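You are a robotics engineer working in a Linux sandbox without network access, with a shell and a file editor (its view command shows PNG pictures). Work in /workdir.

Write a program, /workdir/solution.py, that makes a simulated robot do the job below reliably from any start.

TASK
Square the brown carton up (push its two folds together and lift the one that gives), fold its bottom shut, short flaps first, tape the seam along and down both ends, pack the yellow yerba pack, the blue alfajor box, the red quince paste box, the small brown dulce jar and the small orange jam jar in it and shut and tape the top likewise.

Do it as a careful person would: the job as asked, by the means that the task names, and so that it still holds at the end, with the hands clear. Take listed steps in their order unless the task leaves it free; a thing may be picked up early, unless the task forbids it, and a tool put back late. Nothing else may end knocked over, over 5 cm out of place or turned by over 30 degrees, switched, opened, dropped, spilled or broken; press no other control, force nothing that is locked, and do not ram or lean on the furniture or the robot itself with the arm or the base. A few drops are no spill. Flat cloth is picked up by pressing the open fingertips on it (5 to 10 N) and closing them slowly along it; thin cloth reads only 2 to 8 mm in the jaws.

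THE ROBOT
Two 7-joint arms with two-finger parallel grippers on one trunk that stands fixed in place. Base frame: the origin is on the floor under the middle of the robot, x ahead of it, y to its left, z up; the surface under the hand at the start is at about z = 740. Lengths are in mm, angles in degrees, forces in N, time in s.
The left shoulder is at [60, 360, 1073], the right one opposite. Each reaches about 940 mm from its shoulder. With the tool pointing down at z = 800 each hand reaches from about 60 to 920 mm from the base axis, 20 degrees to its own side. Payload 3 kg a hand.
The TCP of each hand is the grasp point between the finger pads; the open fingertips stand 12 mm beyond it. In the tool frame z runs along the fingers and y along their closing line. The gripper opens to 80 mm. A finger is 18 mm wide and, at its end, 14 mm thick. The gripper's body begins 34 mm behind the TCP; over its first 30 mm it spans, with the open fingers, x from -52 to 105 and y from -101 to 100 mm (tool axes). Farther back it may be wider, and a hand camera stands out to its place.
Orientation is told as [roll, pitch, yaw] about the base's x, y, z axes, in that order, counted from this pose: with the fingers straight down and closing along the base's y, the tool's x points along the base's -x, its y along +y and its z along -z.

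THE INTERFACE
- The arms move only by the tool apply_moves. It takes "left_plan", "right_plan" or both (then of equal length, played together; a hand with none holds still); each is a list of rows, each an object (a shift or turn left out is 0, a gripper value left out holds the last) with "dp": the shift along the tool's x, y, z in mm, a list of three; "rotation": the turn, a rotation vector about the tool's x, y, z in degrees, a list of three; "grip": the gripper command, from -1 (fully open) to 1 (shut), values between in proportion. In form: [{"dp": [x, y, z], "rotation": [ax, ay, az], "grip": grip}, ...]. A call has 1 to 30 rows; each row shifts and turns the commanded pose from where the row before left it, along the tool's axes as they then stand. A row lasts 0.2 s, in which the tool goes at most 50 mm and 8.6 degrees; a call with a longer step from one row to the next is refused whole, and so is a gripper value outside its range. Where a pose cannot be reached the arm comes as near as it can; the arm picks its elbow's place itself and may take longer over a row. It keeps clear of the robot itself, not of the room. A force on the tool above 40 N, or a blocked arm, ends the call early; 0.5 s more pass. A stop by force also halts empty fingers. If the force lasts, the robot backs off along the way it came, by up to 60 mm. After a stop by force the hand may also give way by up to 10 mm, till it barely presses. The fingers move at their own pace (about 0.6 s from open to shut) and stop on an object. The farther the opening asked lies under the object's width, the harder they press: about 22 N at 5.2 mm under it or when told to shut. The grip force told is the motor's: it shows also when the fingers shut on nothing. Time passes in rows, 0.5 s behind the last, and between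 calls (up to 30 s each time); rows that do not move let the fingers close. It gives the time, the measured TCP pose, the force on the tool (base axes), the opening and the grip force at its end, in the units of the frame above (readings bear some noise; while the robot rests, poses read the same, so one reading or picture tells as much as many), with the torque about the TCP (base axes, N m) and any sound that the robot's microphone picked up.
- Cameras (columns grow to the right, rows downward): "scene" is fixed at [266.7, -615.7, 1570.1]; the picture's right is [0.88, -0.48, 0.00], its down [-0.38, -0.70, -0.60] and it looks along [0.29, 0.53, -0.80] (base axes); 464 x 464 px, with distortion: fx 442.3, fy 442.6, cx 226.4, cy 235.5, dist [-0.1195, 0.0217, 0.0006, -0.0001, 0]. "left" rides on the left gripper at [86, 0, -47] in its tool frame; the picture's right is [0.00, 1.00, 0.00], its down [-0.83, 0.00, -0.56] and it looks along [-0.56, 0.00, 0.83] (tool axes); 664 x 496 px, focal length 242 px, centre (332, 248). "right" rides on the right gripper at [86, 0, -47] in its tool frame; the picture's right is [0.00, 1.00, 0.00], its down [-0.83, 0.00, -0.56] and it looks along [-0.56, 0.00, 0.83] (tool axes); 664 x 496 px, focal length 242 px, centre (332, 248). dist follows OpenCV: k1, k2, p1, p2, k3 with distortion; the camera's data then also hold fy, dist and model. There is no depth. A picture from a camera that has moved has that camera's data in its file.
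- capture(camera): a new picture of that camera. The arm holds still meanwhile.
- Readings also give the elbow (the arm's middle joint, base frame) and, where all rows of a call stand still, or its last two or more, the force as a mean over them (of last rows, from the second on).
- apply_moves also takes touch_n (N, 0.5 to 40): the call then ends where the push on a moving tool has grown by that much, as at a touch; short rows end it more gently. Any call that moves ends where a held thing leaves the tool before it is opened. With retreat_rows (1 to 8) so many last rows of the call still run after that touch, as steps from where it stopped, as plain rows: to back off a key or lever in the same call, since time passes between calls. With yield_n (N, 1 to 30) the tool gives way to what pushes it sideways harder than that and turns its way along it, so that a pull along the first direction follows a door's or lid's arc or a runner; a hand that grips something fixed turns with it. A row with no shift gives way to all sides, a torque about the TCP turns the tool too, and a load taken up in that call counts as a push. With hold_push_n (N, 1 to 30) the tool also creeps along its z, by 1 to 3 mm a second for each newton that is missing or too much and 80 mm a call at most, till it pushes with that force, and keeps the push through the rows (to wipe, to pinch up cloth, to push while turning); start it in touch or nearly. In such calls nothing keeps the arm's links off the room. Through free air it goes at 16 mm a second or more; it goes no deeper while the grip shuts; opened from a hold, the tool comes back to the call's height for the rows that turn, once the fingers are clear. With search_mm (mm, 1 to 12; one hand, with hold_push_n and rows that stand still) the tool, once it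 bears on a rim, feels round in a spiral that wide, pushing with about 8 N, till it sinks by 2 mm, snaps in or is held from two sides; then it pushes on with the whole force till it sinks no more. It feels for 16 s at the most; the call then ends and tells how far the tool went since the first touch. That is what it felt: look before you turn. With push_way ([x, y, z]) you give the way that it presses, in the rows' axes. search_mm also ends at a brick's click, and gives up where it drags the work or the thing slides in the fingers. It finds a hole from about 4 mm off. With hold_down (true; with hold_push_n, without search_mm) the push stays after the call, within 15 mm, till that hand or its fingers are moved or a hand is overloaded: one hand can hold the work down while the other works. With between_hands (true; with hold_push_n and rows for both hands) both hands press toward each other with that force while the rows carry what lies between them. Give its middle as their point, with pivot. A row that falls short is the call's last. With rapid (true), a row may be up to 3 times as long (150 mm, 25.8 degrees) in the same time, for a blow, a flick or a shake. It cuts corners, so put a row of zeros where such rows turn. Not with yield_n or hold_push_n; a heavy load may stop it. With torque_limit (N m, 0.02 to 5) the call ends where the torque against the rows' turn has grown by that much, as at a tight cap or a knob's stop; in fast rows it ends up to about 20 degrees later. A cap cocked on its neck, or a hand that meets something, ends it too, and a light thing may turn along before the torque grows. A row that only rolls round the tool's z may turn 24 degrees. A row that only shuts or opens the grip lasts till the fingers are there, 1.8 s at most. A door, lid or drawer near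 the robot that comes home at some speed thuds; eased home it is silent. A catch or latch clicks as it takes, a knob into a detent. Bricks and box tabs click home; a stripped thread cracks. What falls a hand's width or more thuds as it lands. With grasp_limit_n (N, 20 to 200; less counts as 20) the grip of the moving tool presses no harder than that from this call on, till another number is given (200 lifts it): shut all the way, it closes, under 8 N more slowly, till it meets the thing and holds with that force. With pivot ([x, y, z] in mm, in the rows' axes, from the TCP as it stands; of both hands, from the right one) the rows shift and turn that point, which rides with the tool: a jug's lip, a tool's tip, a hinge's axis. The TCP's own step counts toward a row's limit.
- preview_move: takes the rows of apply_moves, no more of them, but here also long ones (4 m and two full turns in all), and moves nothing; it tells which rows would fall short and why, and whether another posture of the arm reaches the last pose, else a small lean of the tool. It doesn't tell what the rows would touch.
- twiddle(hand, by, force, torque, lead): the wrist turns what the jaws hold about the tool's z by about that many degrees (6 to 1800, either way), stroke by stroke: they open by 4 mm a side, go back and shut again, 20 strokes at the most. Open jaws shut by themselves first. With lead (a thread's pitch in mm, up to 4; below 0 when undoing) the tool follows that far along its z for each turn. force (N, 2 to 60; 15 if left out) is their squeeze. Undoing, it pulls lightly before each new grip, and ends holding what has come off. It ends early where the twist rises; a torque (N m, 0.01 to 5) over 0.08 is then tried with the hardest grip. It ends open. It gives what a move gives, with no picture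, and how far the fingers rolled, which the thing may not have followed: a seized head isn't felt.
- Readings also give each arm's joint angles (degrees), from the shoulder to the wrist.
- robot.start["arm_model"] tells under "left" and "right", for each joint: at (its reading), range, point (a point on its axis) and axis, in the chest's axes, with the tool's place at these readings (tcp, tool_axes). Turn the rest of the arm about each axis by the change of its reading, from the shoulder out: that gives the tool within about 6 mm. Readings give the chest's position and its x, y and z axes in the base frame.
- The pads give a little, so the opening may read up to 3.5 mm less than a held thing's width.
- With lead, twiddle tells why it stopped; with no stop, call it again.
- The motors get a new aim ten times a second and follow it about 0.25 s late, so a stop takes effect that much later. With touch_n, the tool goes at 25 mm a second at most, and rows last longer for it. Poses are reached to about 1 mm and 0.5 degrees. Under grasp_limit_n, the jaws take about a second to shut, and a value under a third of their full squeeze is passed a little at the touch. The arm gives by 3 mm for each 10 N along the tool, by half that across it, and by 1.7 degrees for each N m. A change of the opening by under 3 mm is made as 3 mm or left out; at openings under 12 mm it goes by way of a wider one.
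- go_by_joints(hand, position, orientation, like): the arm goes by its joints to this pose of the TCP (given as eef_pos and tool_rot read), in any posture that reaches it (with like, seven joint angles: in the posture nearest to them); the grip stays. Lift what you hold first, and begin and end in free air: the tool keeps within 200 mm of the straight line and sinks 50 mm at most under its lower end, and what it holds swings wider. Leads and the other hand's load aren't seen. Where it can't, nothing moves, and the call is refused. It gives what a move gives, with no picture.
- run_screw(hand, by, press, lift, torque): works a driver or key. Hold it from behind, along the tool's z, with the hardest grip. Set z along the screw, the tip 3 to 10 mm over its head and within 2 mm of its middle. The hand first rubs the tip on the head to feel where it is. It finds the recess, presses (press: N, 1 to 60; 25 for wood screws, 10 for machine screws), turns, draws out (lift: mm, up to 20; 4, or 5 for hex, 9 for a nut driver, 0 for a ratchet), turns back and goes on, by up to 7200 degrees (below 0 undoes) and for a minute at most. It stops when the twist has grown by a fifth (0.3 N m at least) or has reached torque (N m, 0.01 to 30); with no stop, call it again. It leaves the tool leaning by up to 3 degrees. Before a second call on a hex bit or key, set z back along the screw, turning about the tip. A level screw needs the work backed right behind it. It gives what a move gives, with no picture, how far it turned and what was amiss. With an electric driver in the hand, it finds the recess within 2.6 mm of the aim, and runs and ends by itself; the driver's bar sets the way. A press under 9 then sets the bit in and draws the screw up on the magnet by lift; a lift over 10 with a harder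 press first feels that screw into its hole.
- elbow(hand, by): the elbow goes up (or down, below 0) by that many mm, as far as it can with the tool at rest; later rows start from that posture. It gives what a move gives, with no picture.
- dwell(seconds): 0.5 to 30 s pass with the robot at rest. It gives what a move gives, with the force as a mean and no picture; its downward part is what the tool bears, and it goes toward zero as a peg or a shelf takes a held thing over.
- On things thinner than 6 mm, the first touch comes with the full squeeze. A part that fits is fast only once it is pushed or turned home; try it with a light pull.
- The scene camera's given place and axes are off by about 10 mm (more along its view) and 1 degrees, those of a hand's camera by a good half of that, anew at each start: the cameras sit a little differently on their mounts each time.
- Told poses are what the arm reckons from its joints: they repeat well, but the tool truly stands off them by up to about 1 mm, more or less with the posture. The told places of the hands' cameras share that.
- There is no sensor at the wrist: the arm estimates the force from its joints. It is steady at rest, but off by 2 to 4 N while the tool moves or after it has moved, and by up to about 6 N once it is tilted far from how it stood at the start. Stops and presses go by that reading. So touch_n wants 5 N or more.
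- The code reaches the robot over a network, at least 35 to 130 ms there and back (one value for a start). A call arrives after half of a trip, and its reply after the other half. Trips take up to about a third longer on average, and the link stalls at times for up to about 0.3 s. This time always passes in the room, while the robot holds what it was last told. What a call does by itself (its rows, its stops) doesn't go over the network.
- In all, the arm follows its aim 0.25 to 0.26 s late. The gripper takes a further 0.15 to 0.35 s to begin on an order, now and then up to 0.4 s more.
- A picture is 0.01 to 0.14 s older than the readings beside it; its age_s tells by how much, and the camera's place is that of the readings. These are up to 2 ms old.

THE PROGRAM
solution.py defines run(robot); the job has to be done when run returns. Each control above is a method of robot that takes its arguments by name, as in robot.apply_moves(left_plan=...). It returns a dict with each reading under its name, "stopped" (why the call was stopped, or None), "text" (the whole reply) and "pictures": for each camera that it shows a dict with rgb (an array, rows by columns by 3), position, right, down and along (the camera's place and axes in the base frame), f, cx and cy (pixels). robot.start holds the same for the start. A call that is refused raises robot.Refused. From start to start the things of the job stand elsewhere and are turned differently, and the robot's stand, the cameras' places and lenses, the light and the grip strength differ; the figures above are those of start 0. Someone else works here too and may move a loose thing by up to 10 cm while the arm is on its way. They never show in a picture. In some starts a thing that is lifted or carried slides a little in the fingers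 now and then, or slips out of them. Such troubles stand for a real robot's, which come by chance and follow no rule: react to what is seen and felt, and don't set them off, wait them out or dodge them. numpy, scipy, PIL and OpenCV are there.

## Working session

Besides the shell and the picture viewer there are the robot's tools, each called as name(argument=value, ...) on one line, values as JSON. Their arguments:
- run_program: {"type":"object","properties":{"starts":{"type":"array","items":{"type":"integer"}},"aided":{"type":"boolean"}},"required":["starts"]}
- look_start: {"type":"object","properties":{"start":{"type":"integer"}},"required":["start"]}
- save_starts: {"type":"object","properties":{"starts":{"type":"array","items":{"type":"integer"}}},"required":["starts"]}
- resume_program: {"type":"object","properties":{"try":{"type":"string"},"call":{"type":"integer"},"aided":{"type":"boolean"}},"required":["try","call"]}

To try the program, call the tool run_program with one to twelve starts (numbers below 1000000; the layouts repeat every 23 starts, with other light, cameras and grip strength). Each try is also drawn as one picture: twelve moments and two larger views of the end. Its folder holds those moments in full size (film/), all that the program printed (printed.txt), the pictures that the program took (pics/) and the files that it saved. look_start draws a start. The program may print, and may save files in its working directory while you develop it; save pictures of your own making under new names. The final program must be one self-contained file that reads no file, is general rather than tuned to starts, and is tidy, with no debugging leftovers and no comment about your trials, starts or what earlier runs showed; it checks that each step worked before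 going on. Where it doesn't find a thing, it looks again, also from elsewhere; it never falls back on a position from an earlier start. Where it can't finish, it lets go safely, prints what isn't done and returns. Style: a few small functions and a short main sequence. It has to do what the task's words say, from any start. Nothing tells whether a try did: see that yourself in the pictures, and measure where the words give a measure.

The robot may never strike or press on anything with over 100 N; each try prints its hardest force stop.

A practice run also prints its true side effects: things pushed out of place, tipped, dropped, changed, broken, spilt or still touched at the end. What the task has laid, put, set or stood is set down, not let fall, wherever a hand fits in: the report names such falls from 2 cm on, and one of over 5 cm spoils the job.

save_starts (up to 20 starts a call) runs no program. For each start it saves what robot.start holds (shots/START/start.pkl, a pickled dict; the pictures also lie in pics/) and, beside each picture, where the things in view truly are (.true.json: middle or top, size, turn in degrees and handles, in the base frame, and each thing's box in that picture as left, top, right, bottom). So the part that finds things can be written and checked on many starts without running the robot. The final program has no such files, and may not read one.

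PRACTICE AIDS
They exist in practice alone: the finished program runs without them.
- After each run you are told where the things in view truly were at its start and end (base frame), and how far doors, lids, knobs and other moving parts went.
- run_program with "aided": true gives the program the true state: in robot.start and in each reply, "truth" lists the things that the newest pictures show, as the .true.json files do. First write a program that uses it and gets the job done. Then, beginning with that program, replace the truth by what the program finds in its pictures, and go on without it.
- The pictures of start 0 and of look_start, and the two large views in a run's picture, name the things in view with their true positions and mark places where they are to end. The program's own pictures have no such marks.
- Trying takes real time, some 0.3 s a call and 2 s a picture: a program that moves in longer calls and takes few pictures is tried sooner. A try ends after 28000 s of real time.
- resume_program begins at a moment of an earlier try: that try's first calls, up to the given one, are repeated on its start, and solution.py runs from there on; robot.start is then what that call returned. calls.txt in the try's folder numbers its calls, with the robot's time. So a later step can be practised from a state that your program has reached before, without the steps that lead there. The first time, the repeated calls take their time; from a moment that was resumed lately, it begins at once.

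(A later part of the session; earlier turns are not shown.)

```bash
cd /workdir/dev; wc -l src/*.py; cat b.sh; cat ed.py; cat mk2.sh
```

```text
  405 src/a_base.py
  209 src/b_cam.py
   69 src/c_things.py
  148 src/d_scene.py
  201 src/e_plans.py
  391 src/f_steps.py
  114 src/x_dev.py
 1537 total
#!/bin/bash
# b.sh [run step [last]] : dev build, optionally resuming
cd /workdir/dev/src; cat a_base.py b_cam.py c_things.py d_scene.py e_plans.py f_steps.py x_dev.py > /workdir/solution.py
if [ -n "$1" ] && [ "$1" != "-" ]; then f=$(ls -d /workdir/runs/$1*)/state$2.pkl; echo "RESUME = '$(base64 -w0 $f)'" >> /workdir/solution.py; python3 -c "import pickle;print('$(basename $(dirname $f))','call',pickle.load(open('$f','rb'))['n'])"; fi
if [ -n "$3" ]; then echo "LAST = $3" >> /workdir/solution.py; fi
python3 -c "compile(open('/workdir/solution.py').read(),'s','exec')"
def sub(p, old, new):
    s=open(p).read(); assert s.count(old)==1,(p,old,s.count(old)); open(p,'w').write(s.replace(old,new))
def between(p, a, b, new):
    s=open(p).read(); i=s.index(a); j=s.index(b,i); open(p,'w').write(s[:i]+new+s[j:])
A,B,C,D,E,F,X=('/workdir/dev/src/'+n+'.py' for n in ('a_base','b_cam','c_things','d_scene','e_plans','f_steps','x_dev'))
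#!/bin/bash
cd /workdir/dev; printf '%s\n' "$@" | xargs -P2 -I{} sh -c 'python3 mock.py {} 2>&1 | tr "\n" " " | sed "s/The carton is packed and taped./OK/" | sed -E "s/ [0-9]+s  / /g" | cut -c1-420; echo' | grep .
```

```bash
cd /workdir/dev; cat src/a_base.py
```

```text
import re

import cv2
import numpy as np
from scipy.optimize import least_squares
from scipy.spatial.transform import Rotation

HANDS = ('left', 'right')


class Trouble(Exception):
    """A step did not work."""


def require(condition, complaint):
    if not condition:
        raise Trouble(complaint)


# ---------------------------------------------------------------- poses (4 x 4, mm and degrees)

def shift(x=0.0, y=0.0, z=0.0):
    pose = np.eye(4)
    pose[:3, 3] = x, y, z
    return pose


def spin(vector):
    pose = np.eye(4)
    pose[:3, :3] = Rotation.from_rotvec(vector, degrees=True).as_matrix()
    return pose


def rx(a): return spin([a, 0, 0])
def ry(a): return spin([0, a, 0])
def rz(a): return spin([0, 0, a])
def sin(a): return np.sin(np.radians(a))
def cos(a): return np.cos(np.radians(a))
def inv(pose): return np.linalg.inv(pose)
def norm(v): return np.linalg.norm(v, axis=-1)
def unit(v): return v / norm(v)[..., None]
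def dot(a, b): return (a * b).sum(-1)
def wrap(a, period=360): return (a + period / 2) % period - period / 2
def heading(pose): return np.degrees(np.arctan2(pose[1, 0], pose[0, 0]))
def rotvec(pose): return Rotation.from_matrix(pose[:3, :3]).as_rotvec(degrees=True)
def apply(pose, points): return np.asarray(points, float) @ pose[:3, :3].T + pose[:3, 3]
def place(x, y, z, yaw): return shift(x, y, z) @ rz(yaw)
def raised(pose, height): return shift(0, 0, height) @ pose
def apart(a, b): return norm(a[:3, 3] - b[:3, 3]) + 2 * norm(rotvec(inv(a) @ b))


DOWN = ry(180)                      # fingers down, closing along y, camera towards -x
MIRROR = np.diag([1.0, -1.0, 1.0, 1.0])


def blend(a, b, f):
    pose = a @ spin(f * rotvec(inv(a) @ b))
    pose[:3, 3] = a[:3, 3] + f * (b[:3, 3] - a[:3, 3])
    return pose


def refine(plan, step, turn):
    """Splits the legs of a plan {hand: poses} evenly, for all its hands alike."""
    out = {hand: [poses[0]] for hand, poses in plan.items()}
    for k in range(1, len(next(iter(plan.values())))):
        legs = [inv(poses[k - 1]) @ poses[k] for poses in plan.values()]
        n = int(max(max(norm(leg[:3, 3]) / step, norm(rotvec(leg)) / turn) for leg in legs)) + 1
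        for hand, poses in plan.items():
            out[hand] += [blend(poses[k - 1], poses[k], i / n) for i in range(1, n + 1)]
    return out


def pair(frames, poses):
    """The left hand takes these poses in these frames, the right one their mirror images."""
    frames = frames if isinstance(frames, list) else [frames] * len(poses)
    return {'left': [f @ p for f, p in zip(frames, poses)],
            'right': [f @ MIRROR @ p @ MIRROR for f, p in zip(frames, poses)]}


def part(plan, start, stop=None):
    return {hand: poses[start:stop] for hand, poses in plan.items()}


def at(frame, strokes):
    """Puts strokes, which are pairs of a step length and a plan, into a frame."""
    return [(step, {hand: [frame @ pose for pose in poses] for hand, poses in plan.items()}) for step, plan in strokes]


def joined(strokes):
    plan = {hand: [pose for _, plan in strokes for pose in plan.get(hand, ())] for hand in HANDS}
    return {hand: poses for hand, poses in plan.items() if poses}


# ---------------------------------------------------------------- the arms

SHOULDER = np.array([60.0, -360.0, 1073.0])         # of the right arm; the left is its mirror image
LOW = np.array([-164, -99, -164, 6, -164, -33, -209.0])
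HIGH = np.array([164, 99, 164, 174, 164, 179, 119.0])
AXES = [2, 1, 2, 1, 2, 1, 2]                        # of the joints, each in its own frame
OFFSETS = (0, 0), (0, 0), (0, 0), (82.5, 316), (-82.5, 384), (0, 0), (-88, 207)     # x and z from the joint before
# balls (x, y, z, radius) that cover the arm, each in the frame of a joint, and those of the hand in the tool's frame
ARM_LINKS = [2, 2, 2, 3, 3, 4, 4, 4, 4, 4, 5, 5]
ARM_BALLS = np.array([(0, 0, 0, 75), (0, 0, 156, 62), (0, 0, 236, 62), (0, 50, 0, 62), (0, -50, 0, 62),
                      (0, 0, -320, 58), (0, 0, -250, 58), (2, 62, -158, 38), (2, 64, -85, 46), (2, 78, 0, 53),
                      (0, -24, -19, 52), (-81, 0, -36, 48)], float)
HAND_BALLS = np.array([(0, 0, -193, 46), (0, 0, -132, 45), (86, 0, -70, 21), (50, 0, -88, 14), (-35, 0, -62, 18),
                       *((0, y, z, 24) for y in (-78, -39, 0, 39, 78) for z in (-57, -85)),
                       *((0, y, -8, 18) for y in (-40, 0, 40))], float)
ELBOW, HAND = 3, len(ARM_BALLS)                     # where these parts begin among all the balls


def other_hand(hand):
    return HANDS[hand == 'left']


def sided(hand, pose):
    return MIRROR @ pose @ MIRROR if hand == 'left' else pose


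def joint_frames(q):
    """The frames of the right arm's joints for rows of joint angles; the last one is the tool's."""
    frames = [shift(*SHOULDER)]
    for axis, (x, z), c, s in zip(AXES, OFFSETS, cos(q.T), sin(q.T)):
        step, a, b = np.tile(shift(x, 0, z), (len(q), 1, 1)), (axis + 1) % 3, (axis + 2) % 3
        step[:, a, a], step[:, a, b], step[:, b, a], step[:, b, b] = c, -s, s, c
        frames.append(frames[-1] @ step)
    return np.stack(frames[1:], 1)


def postures(hand, pose):
    """The joint angles that reach a pose, for many values of the last joint."""
    def angle(a, b, axis): return np.degrees(np.arctan2(dot(np.cross(a, b), axis), dot(a, b)))
    x, y, z, p = sided(hand, pose)[:3].T
    q7 = np.arange(LOW[6] + 1, HIGH[6], 3.0)
    offset = np.outer(cos(q7), x) - np.outer(sin(q7), y)
    a6 = np.cross(z, offset)
    reach = p - 207 * z + 88 * offset - SHOULDER
    r, upper, fore = norm(reach), np.hypot(316, 82.5), np.hypot(384, 82.5)
    bend1, bend2 = np.arctan2(82.5, 316), np.arctan2(82.5, 384)
    found = []
    with np.errstate(invalid='ignore'):
        q4 = 180 + np.degrees(bend1 + bend2 - np.arccos((upper ** 2 + fore ** 2 - r ** 2) / (2 * upper * fore)))
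        along = unit(reach - a6 * dot(reach, a6)[:, None])
        c = np.cos(np.arccos((fore ** 2 + r ** 2 - upper ** 2) / (2 * fore * r)) + bend2) * r / dot(reach, along)
        for sign in (1, -1):
            a5 = along * c[:, None] + sign * np.cross(a6, along) * np.sqrt(1 - c * c)[:, None]
            a4 = unit(np.cross(reach, a5))
            a3 = a5 * cos(q4)[:, None] - np.cross(a4, a5) * sin(q4)[:, None]
            for front in (1, -1):
                q1 = np.degrees(np.arctan2(front * a3[:, 1], front * a3[:, 0]))
                a2 = np.column_stack([-sin(q1), cos(q1), 0 * q1])
                found.append(np.column_stack([q1, front * np.degrees(np.arccos(a3[:, 2])), angle(a2, a4, a3), q4,
                                              angle(a4, a6, a5), angle(a5, z[None], a6), q7]))
        q = np.vstack(found)
        return q[((q > LOW) & (q < HIGH)).all(1) & (np.abs(q[:, 0]) < 115)]


def joint_courses(hand, q, poses):
    """How the arm follows poses from rows of joint angles: with the least joint motion, shying from the joints' ends."""
    course = []
    for pose in poses:
        goal = sided(hand, pose)
        for shyness in (0.5, 0):
            frames = joint_frames(q)
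            tool, axes = frames[:, -1], frames[:, range(7), :3, AXES].swapaxes(0, 1)
            rates = np.dstack([np.radians(np.cross(axes, tool[:, None, :3, 3] - frames[..., :3, 3])), axes])
            turn = np.degrees(np.cross(tool[:, :3, :3], goal[:3, :3], axis=-2).sum(-1)) / 2
            push = shyness * (np.clip(q, LOW + 16, HIGH - 16) - q)
            error = np.hstack([goal[:3, 3] - tool[:, :3, 3], turn]) - (push[..., None] * rates).sum(1)
            weights = np.linalg.solve(rates.swapaxes(1, 2) @ rates + 1e-4 * np.eye(6), error[..., None])
            q = q + push + (rates @ weights)[..., 0]
        course.append(q)
    return np.stack(course, 1)


def balls(hand, q, load=()):
    """Balls that cover an arm, its hand and the load, for any array of postures: centres and radii."""
    local = np.vstack([ARM_BALLS, HAND_BALLS, *load])
    frames = joint_frames(q.reshape(-1, 7))[:, ARM_LINKS + [6] * (len(local) - HAND)]
    side = np.array([1, -1 if hand == 'left' else 1, 1])
    local[HAND:, :3] *= side
    centres = (frames[..., :3, :3] @ local[:, :3, None])[..., 0] + frames[..., :3, 3]
    return (centres * side).reshape(*q.shape[:-1], -1, 3), local[:, 3]


def ball_gaps(centres, radii, others, sizes):
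    """The gaps between each of some balls and each of the others."""
    squares = dot(centres, centres)[..., None] + dot(others, others)[..., None, :] - 2 * centres @ others.swapaxes(-1, -2)
    return np.sqrt(np.abs(squares)) - radii[:, None] - sizes


def block(pose, xs, ys, zs, pad=0):
    """An obstacle: a box in the given frame, padded all round."""
    low, high = np.array([xs, ys, zs], float).T
    return inv(pose @ shift(*(low + high) / 2)), (high - low) / 2, pad


def clearance(points, radii, blocks):
    """The least gap between each row of balls and the obstacles."""
    gap = np.full(points.shape[:-2], 1e3)
    for to_local, half, pad in blocks:
        d = np.abs(apply(to_local, points)) - half
        gap = np.minimum(gap, (norm(np.maximum(d, 0)) + np.minimum(d.max(-1), 0) - radii - pad).min(-1))
    return gap


BODY = [block(np.eye(4), (-200, 140), (-450, 450), (0, 760)),
        *(block(np.eye(4), (60, 60), (y, y), (740, 1073), 115) for y in (-360, 360))]


def timeline(strokes):
    """The poses of the hands side by side; a hand that has no part in a stroke waits."""
    line = {hand: poses[:1] for hand, poses in joined(strokes).items()}
    for _, plan in strokes:
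        for hand, poses in line.items():
            poses += plan.get(hand, poses[-1:] * len(next(iter(plan.values()))))
    return refine(line, 60, 12)


def rate_courses(hand, courses, poses, blocks):
    """For each course of an arm: its margin to joint ends, jerks and obstacles, its awkwardness, and its balls."""
    centres, radii = balls(hand, courses)
    short = norm(centres[:, :, HAND] - [apply(pose, HAND_BALLS[0, :3]) for pose in poses])
    elbow = centres[:, :, ELBOW:ELBOW + 2, 2].mean(2)
    jerk = np.abs(np.diff(courses, axis=1, prepend=courses[:, :1])).max(2)
    margins = [np.minimum(courses - LOW, HIGH - courses).min(2), courses[..., 3] - 35, 36 - 0.8 * jerk, (elbow - 1000) / 4,
               40 - 15 * short, clearance(centres[:, :, ELBOW:HAND], radii[ELBOW:HAND], blocks + BODY) - 8]
    cost = (1400 - elbow.mean(1)) / 60 + 0.01 * np.abs(courses[..., :3]).sum(2).mean(1)
    return np.min(margins, (0, 2)), cost, centres, radii


def best_courses(strokes, blocks, now=None, kept=()):
    """The arms' postures along strokes with the widest margin, also to each other: (margin, {hand: postures}).

    Only the first posture can be chosen, and not even that for the kept hands, which go on from where they are now.
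    """
    courses, rated, chosen = {}, {}, {}
    for hand, poses in timeline(strokes).items():
        starts = now[hand][None] if hand in kept else postures(hand, poses[0])
        if not len(starts):
            return -99, {}
        courses[hand] = joint_courses(hand, starts[::len(starts) // 60 + 1], poses)
        rated[hand] = rate_courses(hand, courses[hand], poses, blocks)
    margins = {}
    for hand in list(courses) * len(courses):
        (margin, cost, centres, radii), other = rated[hand], other_hand(hand)
        if other in chosen:
            gaps = ball_gaps(centres, radii, rated[other][2][chosen[other]], radii)
            gaps[..., HAND:, HAND:] = 99            # how near the hands come is the strokes' own affair
            margin = np.minimum(margin, gaps.min((1, 2, 3)) - 12)
        if now:
            cost = cost + 0.012 * np.abs(courses[hand][:, 0] - now[hand]).max(1)
        chosen[hand] = (np.minimum(margin, 17 + margin / 10) - cost).argmax()
        margins[hand] = margin[chosen[hand]]
    return min(margins.values()), {hand: courses[hand][k] for hand, k in chosen.items()}


def margin_of(hand, poses, blocks=()):
    return best_courses([(40, {hand: poses})], list(blocks))[0]


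def swept(poses, local):
    """The balls that ride with a frame, at all of its poses."""
    return np.vstack([np.column_stack([apply(pose, local[:, :3]), local[:, 3]]) for pose in poses])


def least_gap(spheres, blocks):
    return clearance(spheres[:, :3], spheres[:, 3], blocks)


OUTWARD = {'left': np.array([0, 40, 15]), 'right': np.array([0, -40, 15])}


class Rig:
    """The robot: readings, straight moves and planned travel."""

    def __init__(self, robot):
        self.robot = robot
        self.load = {hand: () for hand in HANDS}
        self.read(robot.start)
        self.aim = dict(self.pose)

    def read(self, reply):
        self.reply = reply
        self.pose = {hand: shift(*reply[hand + '_eef_pos']) @ rz(yaw) @ ry(pitch) @ rx(roll) @ DOWN
                     for hand in HANDS for roll, pitch, yaw in [reply[hand + '_tool_rot']]}
        self.q, self.force, self.opening = ({hand: np.array(reply[f'{hand}_{key}'], float) for hand in HANDS}
                                            for key in ('joint angles', 'wrist_force', 'opening'))
        return reply

    def move(self, plan, step=40, **options):
        """Follows {hand: poses} in straight legs. Returns what was heard; a touch (touch_n) ends it early."""
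        heard, hitches = '', 0
        while any(plan.values()):
            path = refine({hand: [self.aim[hand], *poses] for hand, poses in plan.items()}, step, np.clip(step / 4, 2, 7))
            rows, plan = {}, part(path, 31)
            for hand, poses in part(path, 0, 31).items():
                legs = [inv(a) @ b for a, b in zip(poses, poses[1:])]
                rows[hand + '_plan'] = [{'dp': leg[:3, 3].tolist(), 'rotation': rotvec(leg).tolist()} for leg in legs]
                self.aim[hand] = poses[-1]
            reply = self.read(self.robot.apply_moves(**rows, **options))
            heard += ''.join(line for line in reply['text'].splitlines() if line.startswith('heard'))
            errors = [inv(self.aim[hand]) @ self.pose[hand] for hand in plan]
            if reply['stopped'] or any(norm(e[:3, 3]) > 18 or norm(rotvec(e)) > 8 for e in errors):
                self.aim = dict(self.pose)
                hitch = re.search(r'row (\d+).*blocked', reply['stopped'] or '')
                if hitch and hitches < 2:           # an arm that is slow in changing its posture also counts as blocked
                    plan, hitches = part(path, int(hitch[1])), hitches + 1
                elif reply['stopped'] and 'touch_n' in options:
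                    break
                else:
                    raise Trouble(reply['stopped'] or 'an arm fell short of its aim')
        return heard

    def follow(self, strokes):
        return ''.join(self.move(plan, step) for step, plan in strokes)

    def nudge(self, hands, offset, **options):
        """Shifts hands along the base's axes."""
        return self.move({hand: [shift(*offset) @ self.aim[hand]] for hand in hands}, **options)

    def grip(self, hands, opening, limit=200):
        rows = {hand + '_plan': [{'grip': float(np.clip(1 - opening / 40, -1, 1))}] for hand in hands}
        self.read(self.robot.apply_moves(**rows, grasp_limit_n=limit))

    def rest(self, seconds):
        self.read(self.robot.dwell(seconds=seconds))

    def gaps(self, hand, q, blocks=()):
        """The least gaps to the obstacles and to the other arm, for rows of joint angles."""
        other = other_hand(hand)
        centres, radii = balls(hand, q, self.load[hand])
        between = ball_gaps(centres, radii, *balls(other, self.q[other], self.load[other]))
        return clearance(centres[:, ELBOW:], radii[ELBOW:], [*blocks, *BODY]), between.min((1, 2))

    def route(self, hand, goal, blocks, distance):
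        """Joint angles along a free way to the goal, if there is one: two trees grow towards each other."""
        start, rng = self.q[hand], np.random.default_rng(distance)
        ends = list(zip((start, goal), *self.gaps(hand, np.array([start, goal]), blocks)))

        def advance(a, b):
            way = np.linspace(a, b, int(np.abs(b - a).max() / 2.5) + 2)
            need = np.min([np.array(gaps)[:, None] - 3 + np.abs(way - end).max(1) / 2 for end, *gaps in ends], 0)
            free = (np.array(self.gaps(hand, way, blocks)) > np.minimum(need, [[35], [distance]])).all(0)
            return b if free.all() else way[max(free.argmin() - 2, 0)]

        trees = [[start]], [[goal]]
        for attempt in range(1500):
            target = start + (goal - start) * rng.random() + rng.normal(0, min(attempt, 10 + attempt / 20), 7)
            target = np.clip(target, LOW + 8, HIGH - 8)
            for tree in trees[::-1] if attempt % 2 else trees:
                path = tree[norm(np.array([p[-1] for p in tree]) - target).argmin()]
                target = advance(path[-1], target)
                tree.append(path + [target])
            if norm(trees[0][-1][-1] - trees[1][-1][-1]) == 0:
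                stops, way = trees[0][-1][1:] + trees[1][-1][-2::-1], [start]
                while stops:
                    k = max([0] + [k for k, stop in enumerate(stops) if advance(way[-1], stop) is stop])
                    way += list(np.linspace(way[-1], stops[k], int(np.abs(stops[k] - way[-1]).max() / 35) + 2)[1:])
                    stops = stops[k + 1:]
                return way[1:]
        return []

    def step_aside(self, hand, course, distance):
        """Takes a hand up and outwards till its arm is that far from these postures of the other arm."""
        for _ in range(5):
            if self.gaps(other_hand(hand), course)[1].min() < distance:
                self.nudge([hand], OUTWARD[hand])

    def go_near(self, hand, q, pose, blocks):
        """Goes by the joints to a pose in the given posture, or as near to it as the other arm allows."""
        stops = joint_courses(hand, q[None], [shift(*k * OUTWARD[hand]) @ pose for k in range(7)])[0]
        for distance in (45, 70, 95):
            self.step_aside(hand, self.q[other_hand(hand)][None], distance)
            way = self.route(hand, stops[np.argmax(self.gaps(hand, stops)[1] > distance)], blocks, distance)
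            if way and all(self.hop(hand, stop) for stop in way):
                return
        raise Trouble(f'the {hand} arm finds no free way')

    def travel(self, strokes, blocks, work=None, kept=()):
        """Goes round the blocks to where the strokes begin, in postures that suit the strokes and the blocks at work."""
        margin, courses = best_courses(strokes, blocks if work is None else work, self.q, kept)
        require(margin > -8, 'a place is out of reach')
        for idle in set(HANDS) - set(courses):
            self.step_aside(idle, courses[other_hand(idle)], 45)
        first = {hand: poses[:1] for hand, poses in joined(strokes).items() if hand not in kept}
        for hand, (pose,) in first.items():
            self.go_near(hand, courses[hand][0], pose, blocks)
        self.move(first)

    def hop(self, hand, q):
        pose = sided(hand, joint_frames(q[None])[0, -1])
        r = (pose @ DOWN)[:3, :3]
        yaw = np.degrees(np.arctan2(r[1, 0], r[0, 0]))
        r = rz(-yaw)[:3, :3] @ r
        angles = [np.degrees(np.arctan2(-r[1, 2], r[1, 1])), np.degrees(np.arctan2(-r[2, 0], r[0, 0])), yaw]
        try:
            reply = self.read(self.robot.go_by_joints(hand=hand, position=pose[:3, 3].tolist(),
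                                                      orientation=[float(a) for a in angles], like=q.tolist()))
        except self.robot.Refused:
            return False
        self.aim[hand] = self.pose[hand] if reply['stopped'] else pose
        if reply['stopped']:
            raise Trouble(reply['stopped'])
        return True
```

```bash
cd /workdir/dev; cat src/b_cam.py src/c_things.py
```

```text
# ---------------------------------------------------------------- pictures

TABLE = 740.0
UNSEEN = 0.4                        # the likeness given to what a picture does not show
# hue, saturation and least brightness, once the table's colour is balanced
COLOURS = {'card': (25, 39, 0.39, 1.1, 0.12), 'red': (-15, 14, 0.35, 1.1, 0.12),
           'orange': (16, 28, 0.55, 1.1, 0.38), 'yellow': (41, 75, 0.45, 1.1, 0.12), 'green': (72, 160, 0.1, 0.6, 0.08),
           'blue': (185, 240, 0.14, 1.1, 0.1), 'white': (-999, 999, -1, 0.225, 0.45), 'pale': (20, 90, -1, 0.6, 0.35)}


def box(xs, ys, zs):
    return np.array([(x, y, z) for x in xs for y in ys for z in zs], float)


def drum(x, y, radius, zs):
    return np.array([(x + radius * cos(a), y + radius * sin(a), z) for a in range(0, 360, 15) for z in zs])


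def pick(image, spots, outside=UNSEEN):
    """The image's values at these pixel positions."""
    flat = spots.reshape(-1, 2).astype(np.float32)
    rows = np.resize(flat, (len(flat) // 1000 + 1, 1000, 2))
    values = cv2.remap(image, rows, None, cv2.INTER_LINEAR, borderValue=outside)
    return values.reshape(-1, *image.shape[2:])[:len(flat)].reshape(spots.shape[:-1] + image.shape[2:])


class Camera:
    """What is known about a hand camera: the error of its mount and its colour balance."""

    def __init__(self):
        self.mount, self.gain = np.eye(4), np.ones(3)


class View:
    """A picture from a hand camera."""

    def __init__(self, camera, picture):
        self.camera, self.rgb = camera, np.asarray(picture['rgb'], np.uint8)
        self.focal, self.centre = picture['f'], np.array([picture['cx'], picture['cy']]) - 0.5
        self.told = shift(*picture['position'])
        self.told[:3, :3] = np.column_stack([picture['right'], picture['down'], picture['along']])
        self.smooth = cv2.GaussianBlur(self.rgb.astype(np.float32) / 255, (0, 0), 0.8)
        self.robot = self.hidden = np.zeros(self.rgb.shape[:2], np.uint8)

    @property
    def pose(self):
        return self.told @ self.camera.mount

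    def project(self, points):
        pose = self.pose
        p = (points - pose[:3, 3]) @ pose[:3, :3]
        return self.centre + self.focal * p[..., :2] / np.maximum(p[..., 2:], 5)

    def cover(self, parts):
        """The pixels that these convex parts cover."""
        mask = np.zeros_like(self.hidden)
        for points in parts:
            cv2.fillConvexPoly(mask, cv2.convexHull((8 * self.project(points)).clip(-1e5, 1e5).astype(np.int32)), 1, shift=3)
        return mask

    def mask_robot(self, parts, spheres):
        self.robot = self.hidden = self.cover(parts)
        for (*centre, radius), depth in zip(spheres, apply(inv(self.pose), spheres[:, :3])[:, 2]):
            if depth > 1.2 * radius:
                size = self.focal * radius * norm(centre - self.pose[:3, 3]) / depth ** 2
                cv2.circle(self.robot, self.project(np.array(centre)).astype(int).tolist(), int(size), 1, -1)

    def likeness(self, colour):
        """How much each pixel has this colour, from 0 to 1."""
        hue, saturation, value = cv2.split(cv2.cvtColor(self.smooth * self.camera.gain.astype(np.float32), cv2.COLOR_RGB2HSV))
        hue, (h0, h1, s0, s1, v0) = wrap(hue - 120) + 120, COLOURS[colour]
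        margin = np.minimum.reduce([(hue - h0) / 4, (h1 - hue) / 4, (saturation - s0) / 0.06, (s1 - saturation) / 0.06,
                                    (value - v0) / 0.08])
        return np.where(self.hidden, UNSEEN, np.clip(0.5 + margin, 0, 1)).astype(np.float32)

    def features(self):
        keys, codes = cv2.SIFT_create(1500, contrastThreshold=0.015, enable_precise_upscale=True).detectAndCompute(
            cv2.cvtColor(self.rgb, cv2.COLOR_RGB2GRAY), 1 - self.hidden)
        spots = (np.array([k.pt for k in keys]) - self.centre) / self.focal
        return np.column_stack([spots, np.ones(len(spots))]), np.sqrt(codes / codes.sum(1, keepdims=True))


def ray_miss(a, rays_a, b, rays_b):
    """By how much (about pixels) the rays of two cameras miss each other."""
    between = inv(a) @ b
    essential = np.cross(between[:3, 3], between[:3, :3].T).T
    line_a, line_b = rays_b @ essential.T, rays_a @ essential
    return 240 * dot(rays_a, line_a) / np.hypot(norm(line_a[..., :2]), norm(line_b[..., :2]))


def calibrate(views, cameras):
    """Finds how the cameras really sit, from spots that the views share, and balances their colours on the table."""
    def residuals(x):
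        for camera, error in zip(cameras, x.reshape(-1, 6)):
            camera.mount = shift(*error[:3]) @ spin(error[3:] / 10)
        return np.concatenate([ray_miss(a.pose, p, b.pose, q) for a, p, b, q in matches] + [x / 15])

    found, x = [view.features() for view in views], np.zeros(6 * len(cameras))
    for gate, scale in ((14, 2), (4, 0.7), (1.5, 0.4)):
        matches = []
        for i, j in zip(*np.triu_indices(len(views), 1)):
            (p, codes_p), (q, codes_q) = found[i], found[j]
            unlike = np.sqrt(np.maximum(2 - 2 * codes_p @ codes_q.T, 0))
            unlike[np.abs(ray_miss(views[i].pose, p[:, None], views[j].pose, q[None])) > gate] = 2
            best, (first, second) = unlike.argmin(1), np.partition(unlike, 1, 1)[:, :2].T
            good = (first < 0.45) & (first < 0.75 * second) & (unlike.argmin(0)[best] == np.arange(len(p)))
            matches.append((views[i], p[good], views[j], q[best[good]]))
        x = least_squares(residuals, x, loss='cauchy', f_scale=scale).x
    residuals(x)
    top = box(range(300, 1000, 10), range(-750, 350, 10), [TABLE])
    for camera in cameras:
        rgb = np.vstack([pick(view.smooth, view.project(top), 0) for view in views if view.camera is camera])
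        rgb = rgb[(rgb.min(1) > 0.25) & (rgb.max(1) < 0.94)]
        tint = rgb / rgb[:, 1:2]
        camera.gain = [1.1, 1, 0.8] / np.median(tint[(np.abs(tint - [1.1, 1, 0.8]) < 0.1).all(1)], 0)


def search(views, maps, parts, starts):
    """The place (x, y, yaw) near one of the starts where the parts cover most of their colour, and their rims least."""
    def merit(places):
        turned = (points[:, 0] + 1j * points[:, 1]) * np.exp(1j * np.radians(places[..., 2:]))
        turned += places[..., :1] + 1j * places[..., 1:2]
        placed = np.stack(np.broadcast_arrays(turned.real, turned.imag, points[:, 2] + TABLE), -1)
        return sum(pick(likeness, view.project(placed)) for view, likeness in zip(views, maps)) @ weights

    rng, inner, outer = np.random.default_rng(0), [], []
    for points in parts:
        middle, (a, b) = points.mean(0), rng.choice(points, (2, 120 // len(parts)))
        inner += list(middle + 0.9 * (a + (b - a) * rng.random((len(a), 1)) - middle))
        upper = points[points[:, 2] >= middle[2]]
        outer += list(upper + 9 * unit((upper - middle) * [1, 1, 0]))
    points = np.array(inner + outer)
    weights = np.array([1 / len(inner)] * len(inner) + [-0.3 / len(outer)] * len(outer))
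    best = starts[np.argsort(-merit(starts))[:24]]
    for size in 0.7 ** np.arange(9):
        trials = best[:, None] + size * rng.normal(0, (25, 25, 15), (len(best), 24, 3)) * (np.arange(24) > 0)[:, None]
        best = trials[np.arange(len(best)), merit(trials).argmax(1)]
    return best[merit(best).argmax()]


def outline(view, likeness, parts, reach):
    """Spots along the parts' outline: their two corners, share and normal, and where the picture has that edge."""
    rows, first = [], 0
    for points in parts:
        uv = view.project(points)
        hull = cv2.convexHull(uv.astype(np.float32), returnPoints=False).ravel()
        for i, j in zip(hull, np.roll(hull, -1)):
            n = min(int(norm(uv[j] - uv[i]) / 5) + 1, 40)
            rows += [(first + i, first + j, (k + 0.5) / n) for k in range(n) if norm(uv[j] - uv[i]) > 0.5]
        first += len(points)
    (i, j), share, corners = np.array(rows)[:, :2].T.astype(int), np.array(rows)[:, 2:], np.vstack(parts)
    spots = view.project(corners[i] + (corners[j] - corners[i]) * share)
    normal = unit(view.project(corners[j]) - view.project(corners[i]))[:, ::-1] * [1, -1]
    steps = np.arange(-reach - 2, reach + 2.1, 0.25)
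    line = spots[:, None] + steps[:, None] * normal[:, None]
    free = (pick(view.cover(parts), spots + 3 * normal, 1) == 0) & (pick(view.hidden, line, 1).max(1) == 0)
    colour, rgb = pick(likeness, line), pick(view.smooth, line)
    drop = colour[:, :-16] - colour[:, 16:]
    best = (drop * norm(rgb[:, 11:-5] - rgb[:, 5:-11])).argmax(1)
    offset = np.where(drop[np.arange(len(best)), best] > 0.35, steps[best + 8], np.nan)
    return [a[free] for a in (i, j, share, normal, dot(spots, normal) + offset)]


def fit(views, maps, model, state):
    """Fits a model's place (x, y, yaw) and shape to its outline. Also gives the share of the outline that agrees."""
    def parts(x): return [apply(place(*x[:2], TABLE, x[2]), points) for points in model(*x[3:])]

    def misses(x):
        corners = np.vstack(parts(x))
        return np.concatenate([dot(view.project(corners[i] + (corners[j] - corners[i]) * share), normal) - edge
                               for view, (i, j, share, normal, edge) in zip(views, outlines)])

    for reach, scale in ((12, 3), (8, 1.5), (4, 0.8), (3, 0.6)):
        outlines, start = [outline(view, likeness, parts(state), reach) for view, likeness in zip(views, maps)], state
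        state = least_squares(lambda x: np.append(np.nan_to_num(misses(x)), (x - start) / 8), start, loss='cauchy', f_scale=scale).x
    return state, (np.abs(misses(state)) < 2).sum() / max(len(misses(state)), 30)


def unfold(views, maps, model, pose, shape):
    """The angles of a model's hinged parts at which it covers most of its colour."""
    def merit(angles):
        parts = [apply(pose, points) for points in model(*angles)]
        return sum((likeness[view.cover(parts) > 0] - 0.5).sum() for view, likeness in zip(views, maps))

    for k in range(len(shape)):
        trials = [np.array(shape) + change * np.eye(len(shape))[k] for change in range(-120, 121, 10)]
        shape = max(trials, key=lambda angles: merit(angles) - 3 * abs(angles[k] - shape[k]))
    return shape


def locate(views, colour, model, guess, shape, area=None, turn=90):
    """Finds a thing near the guessed pose or, given an area's (x, y), anywhere: pose, shape and how well it fits."""
    maps, parts, rng = [view.likeness(colour) for view in views], model(*shape), np.random.default_rng(0)
    if area is None:
        starts = [*guess[:2, 3], heading(guess)] + rng.normal(0, (20, 20, 8), (200, 3))
    else:
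        middle = np.vstack(parts).mean(0)
        chance = sum(pick(likeness, view.project(np.insert(area, 2, TABLE + middle[2], 1))) for view, likeness in zip(views, maps))
        yaws = heading(guess) + rng.uniform(-turn, turn, 2500)
        spots = rng.choice(area, 2500, p=chance.astype(float) ** 6 / (chance.astype(float) ** 6).sum())
        starts = np.column_stack([spots - np.outer(cos(yaws), middle[:2]) - np.outer(sin(yaws), [-middle[1], middle[0]]), yaws])
    trials = [search(views, maps, parts, starts)] + [[*guess[:2, 3], heading(guess)]] * (area is None)
    state, quality = max((fit(views, maps, model, np.append(trial, shape)) for trial in trials), key=lambda found: found[1])
    if len(shape) and quality < 0.8:
        shape = unfold(views, maps, model, place(*state[:2], TABLE, state[2]), state[3:])
        state, quality = max((state, quality), fit(views, maps, model, np.append(state[:3], shape)), key=lambda found: found[1])
    return place(*state[:2], TABLE, state[2]), state[3:], quality


# ---------------------------------------------------------------- the things, as convex parts above the table

GOODS = {'yerba pack': ('yellow', 115, 55, 60), 'alfajor box': ('blue', 110, 52, 52), 'quince box': ('red', 75, 32, 45),
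         'dulce jar': ('white', 51, 51, 68), 'jam jar': ('orange', 51, 51, 68)}
TRAY_FLOOR = 5
BOTTOM_UP, UPRIGHT = 181, 101       # the height of the walls' upper edge


def tube_parts(angle):
    """The carton on a long wall, opened by the angle; y points to the fold that stays down, x to the top flaps."""
    def walls(half, inset):
        rise = shift(0, -160 * cos(angle), 160 * sin(angle))
        frames = ((shift(0, 120, 3.5) @ rx(180), 240), (shift(0, -120, 3.5) @ rx(180 - angle), 160),
                  (rise @ shift(0, -120, 3.5), 240), (rise @ shift(0, 120, 3.5) @ rx(-angle), 160))
        return np.vstack([apply(frame, box((-half, half), (inset, length - inset), (0, 3.5))) for frame, length in frames])
    return [walls(130.5, 3), walls(50.5, 0)]


def standing(height):
    """The standing carton, x along it, by how far its upper flaps are folded in: left, right, far and near."""
    def ring(long, short, zs):
        return np.vstack([box((-long, long), (-83.3, 83.3), zs), box((-123, 123), (-short, short), zs)])

    def parts(*angles):
        hinges = ((0, 81.75, 117.5, 0.5), (180, 81.75, 117.5, 0.5), (-90, 122, 77, -3), (90, 122, 77, -3))
        return [np.vstack([ring(119.5, 80, (height - UPRIGHT, height)), ring(113, 76, [0])])] + [
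            apply(rz(yaw) @ shift(0, out, height + up) @ rx(angle), box((-half, half), (-1.75, 1.75), (0, 81)))
            for (yaw, out, half, up), angle in zip(hinges, angles)]
    return parts


class Thing:
    """Something on the table: its colour, the parts that have it, the boxes to keep clear of, and its last known place."""

    def __init__(self, name, colour, model, boxes=None, shape=(), turn=90):
        self.name, self.colour, self.model, self.fixed, self.shape, self.turn = name, colour, model, boxes, shape, turn
        self.pose, self.on_table = None, False

    def boxes(self):
        corners = np.vstack(self.model(*self.shape))
        local = self.fixed or [(np.eye(4), *zip(corners.min(0), corners.max(0)))]
        return [(self.pose @ frame, *spans) for frame, *spans in local]

    def middle(self):
        return np.mean([apply(frame, box(*spans)) for frame, *spans in self.boxes()], (0, 1))


def good(name):
    colour, length, width, height = GOODS[name]
    top, half = TRAY_FLOOR + height, np.array([[-length, length], [-width, width]]) / 2
    if length > width:
        shown, boxes = box(*half - [-0.7, 0.7], (TRAY_FLOOR + 1, top - 1)), [(np.eye(4), *half, (0, top))]
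    else:
        shown = drum(0, 0, width / 2 - 1, (top - (4 if colour == 'white' else 28), top - 2.5))
        boxes = [(rz(yaw), half[0], 0.42 * half[1], (0, top)) for yaw in range(0, 180, 45)]
    return Thing(name, colour, lambda: [shown], boxes)


def inventory():
    return [Thing('carton', 'card', tube_parts, shape=(2,), turn=50),
            Thing('leaflet', 'white', lambda: [apply(ry(36), box((0, 2), (-210, 210), (0, 328)))],
                  [(ry(36), (0, 60), (-210, 210), (0, 328))], turn=20),
            Thing('tape gun', 'red', lambda: [box((-152, -23.8), (-27, -7), (16, 44)), drum(36.3, 9.3, 38, (53.4, 53.9))],
                  [(np.eye(4), (-153, -20), (-30, -4), (0, 45)), (np.eye(4), (-19, 89), (-45, 63), (0, 58)),
                   (np.eye(4), (80, 153), (-63, 10), (0, 58))]),
            *map(good, GOODS),
            Thing('tray', 'green', lambda: [np.vstack([drum(x, y, 15, (0, 12)) for x in (-85, 85) for y in (-135, 135)])])]
```

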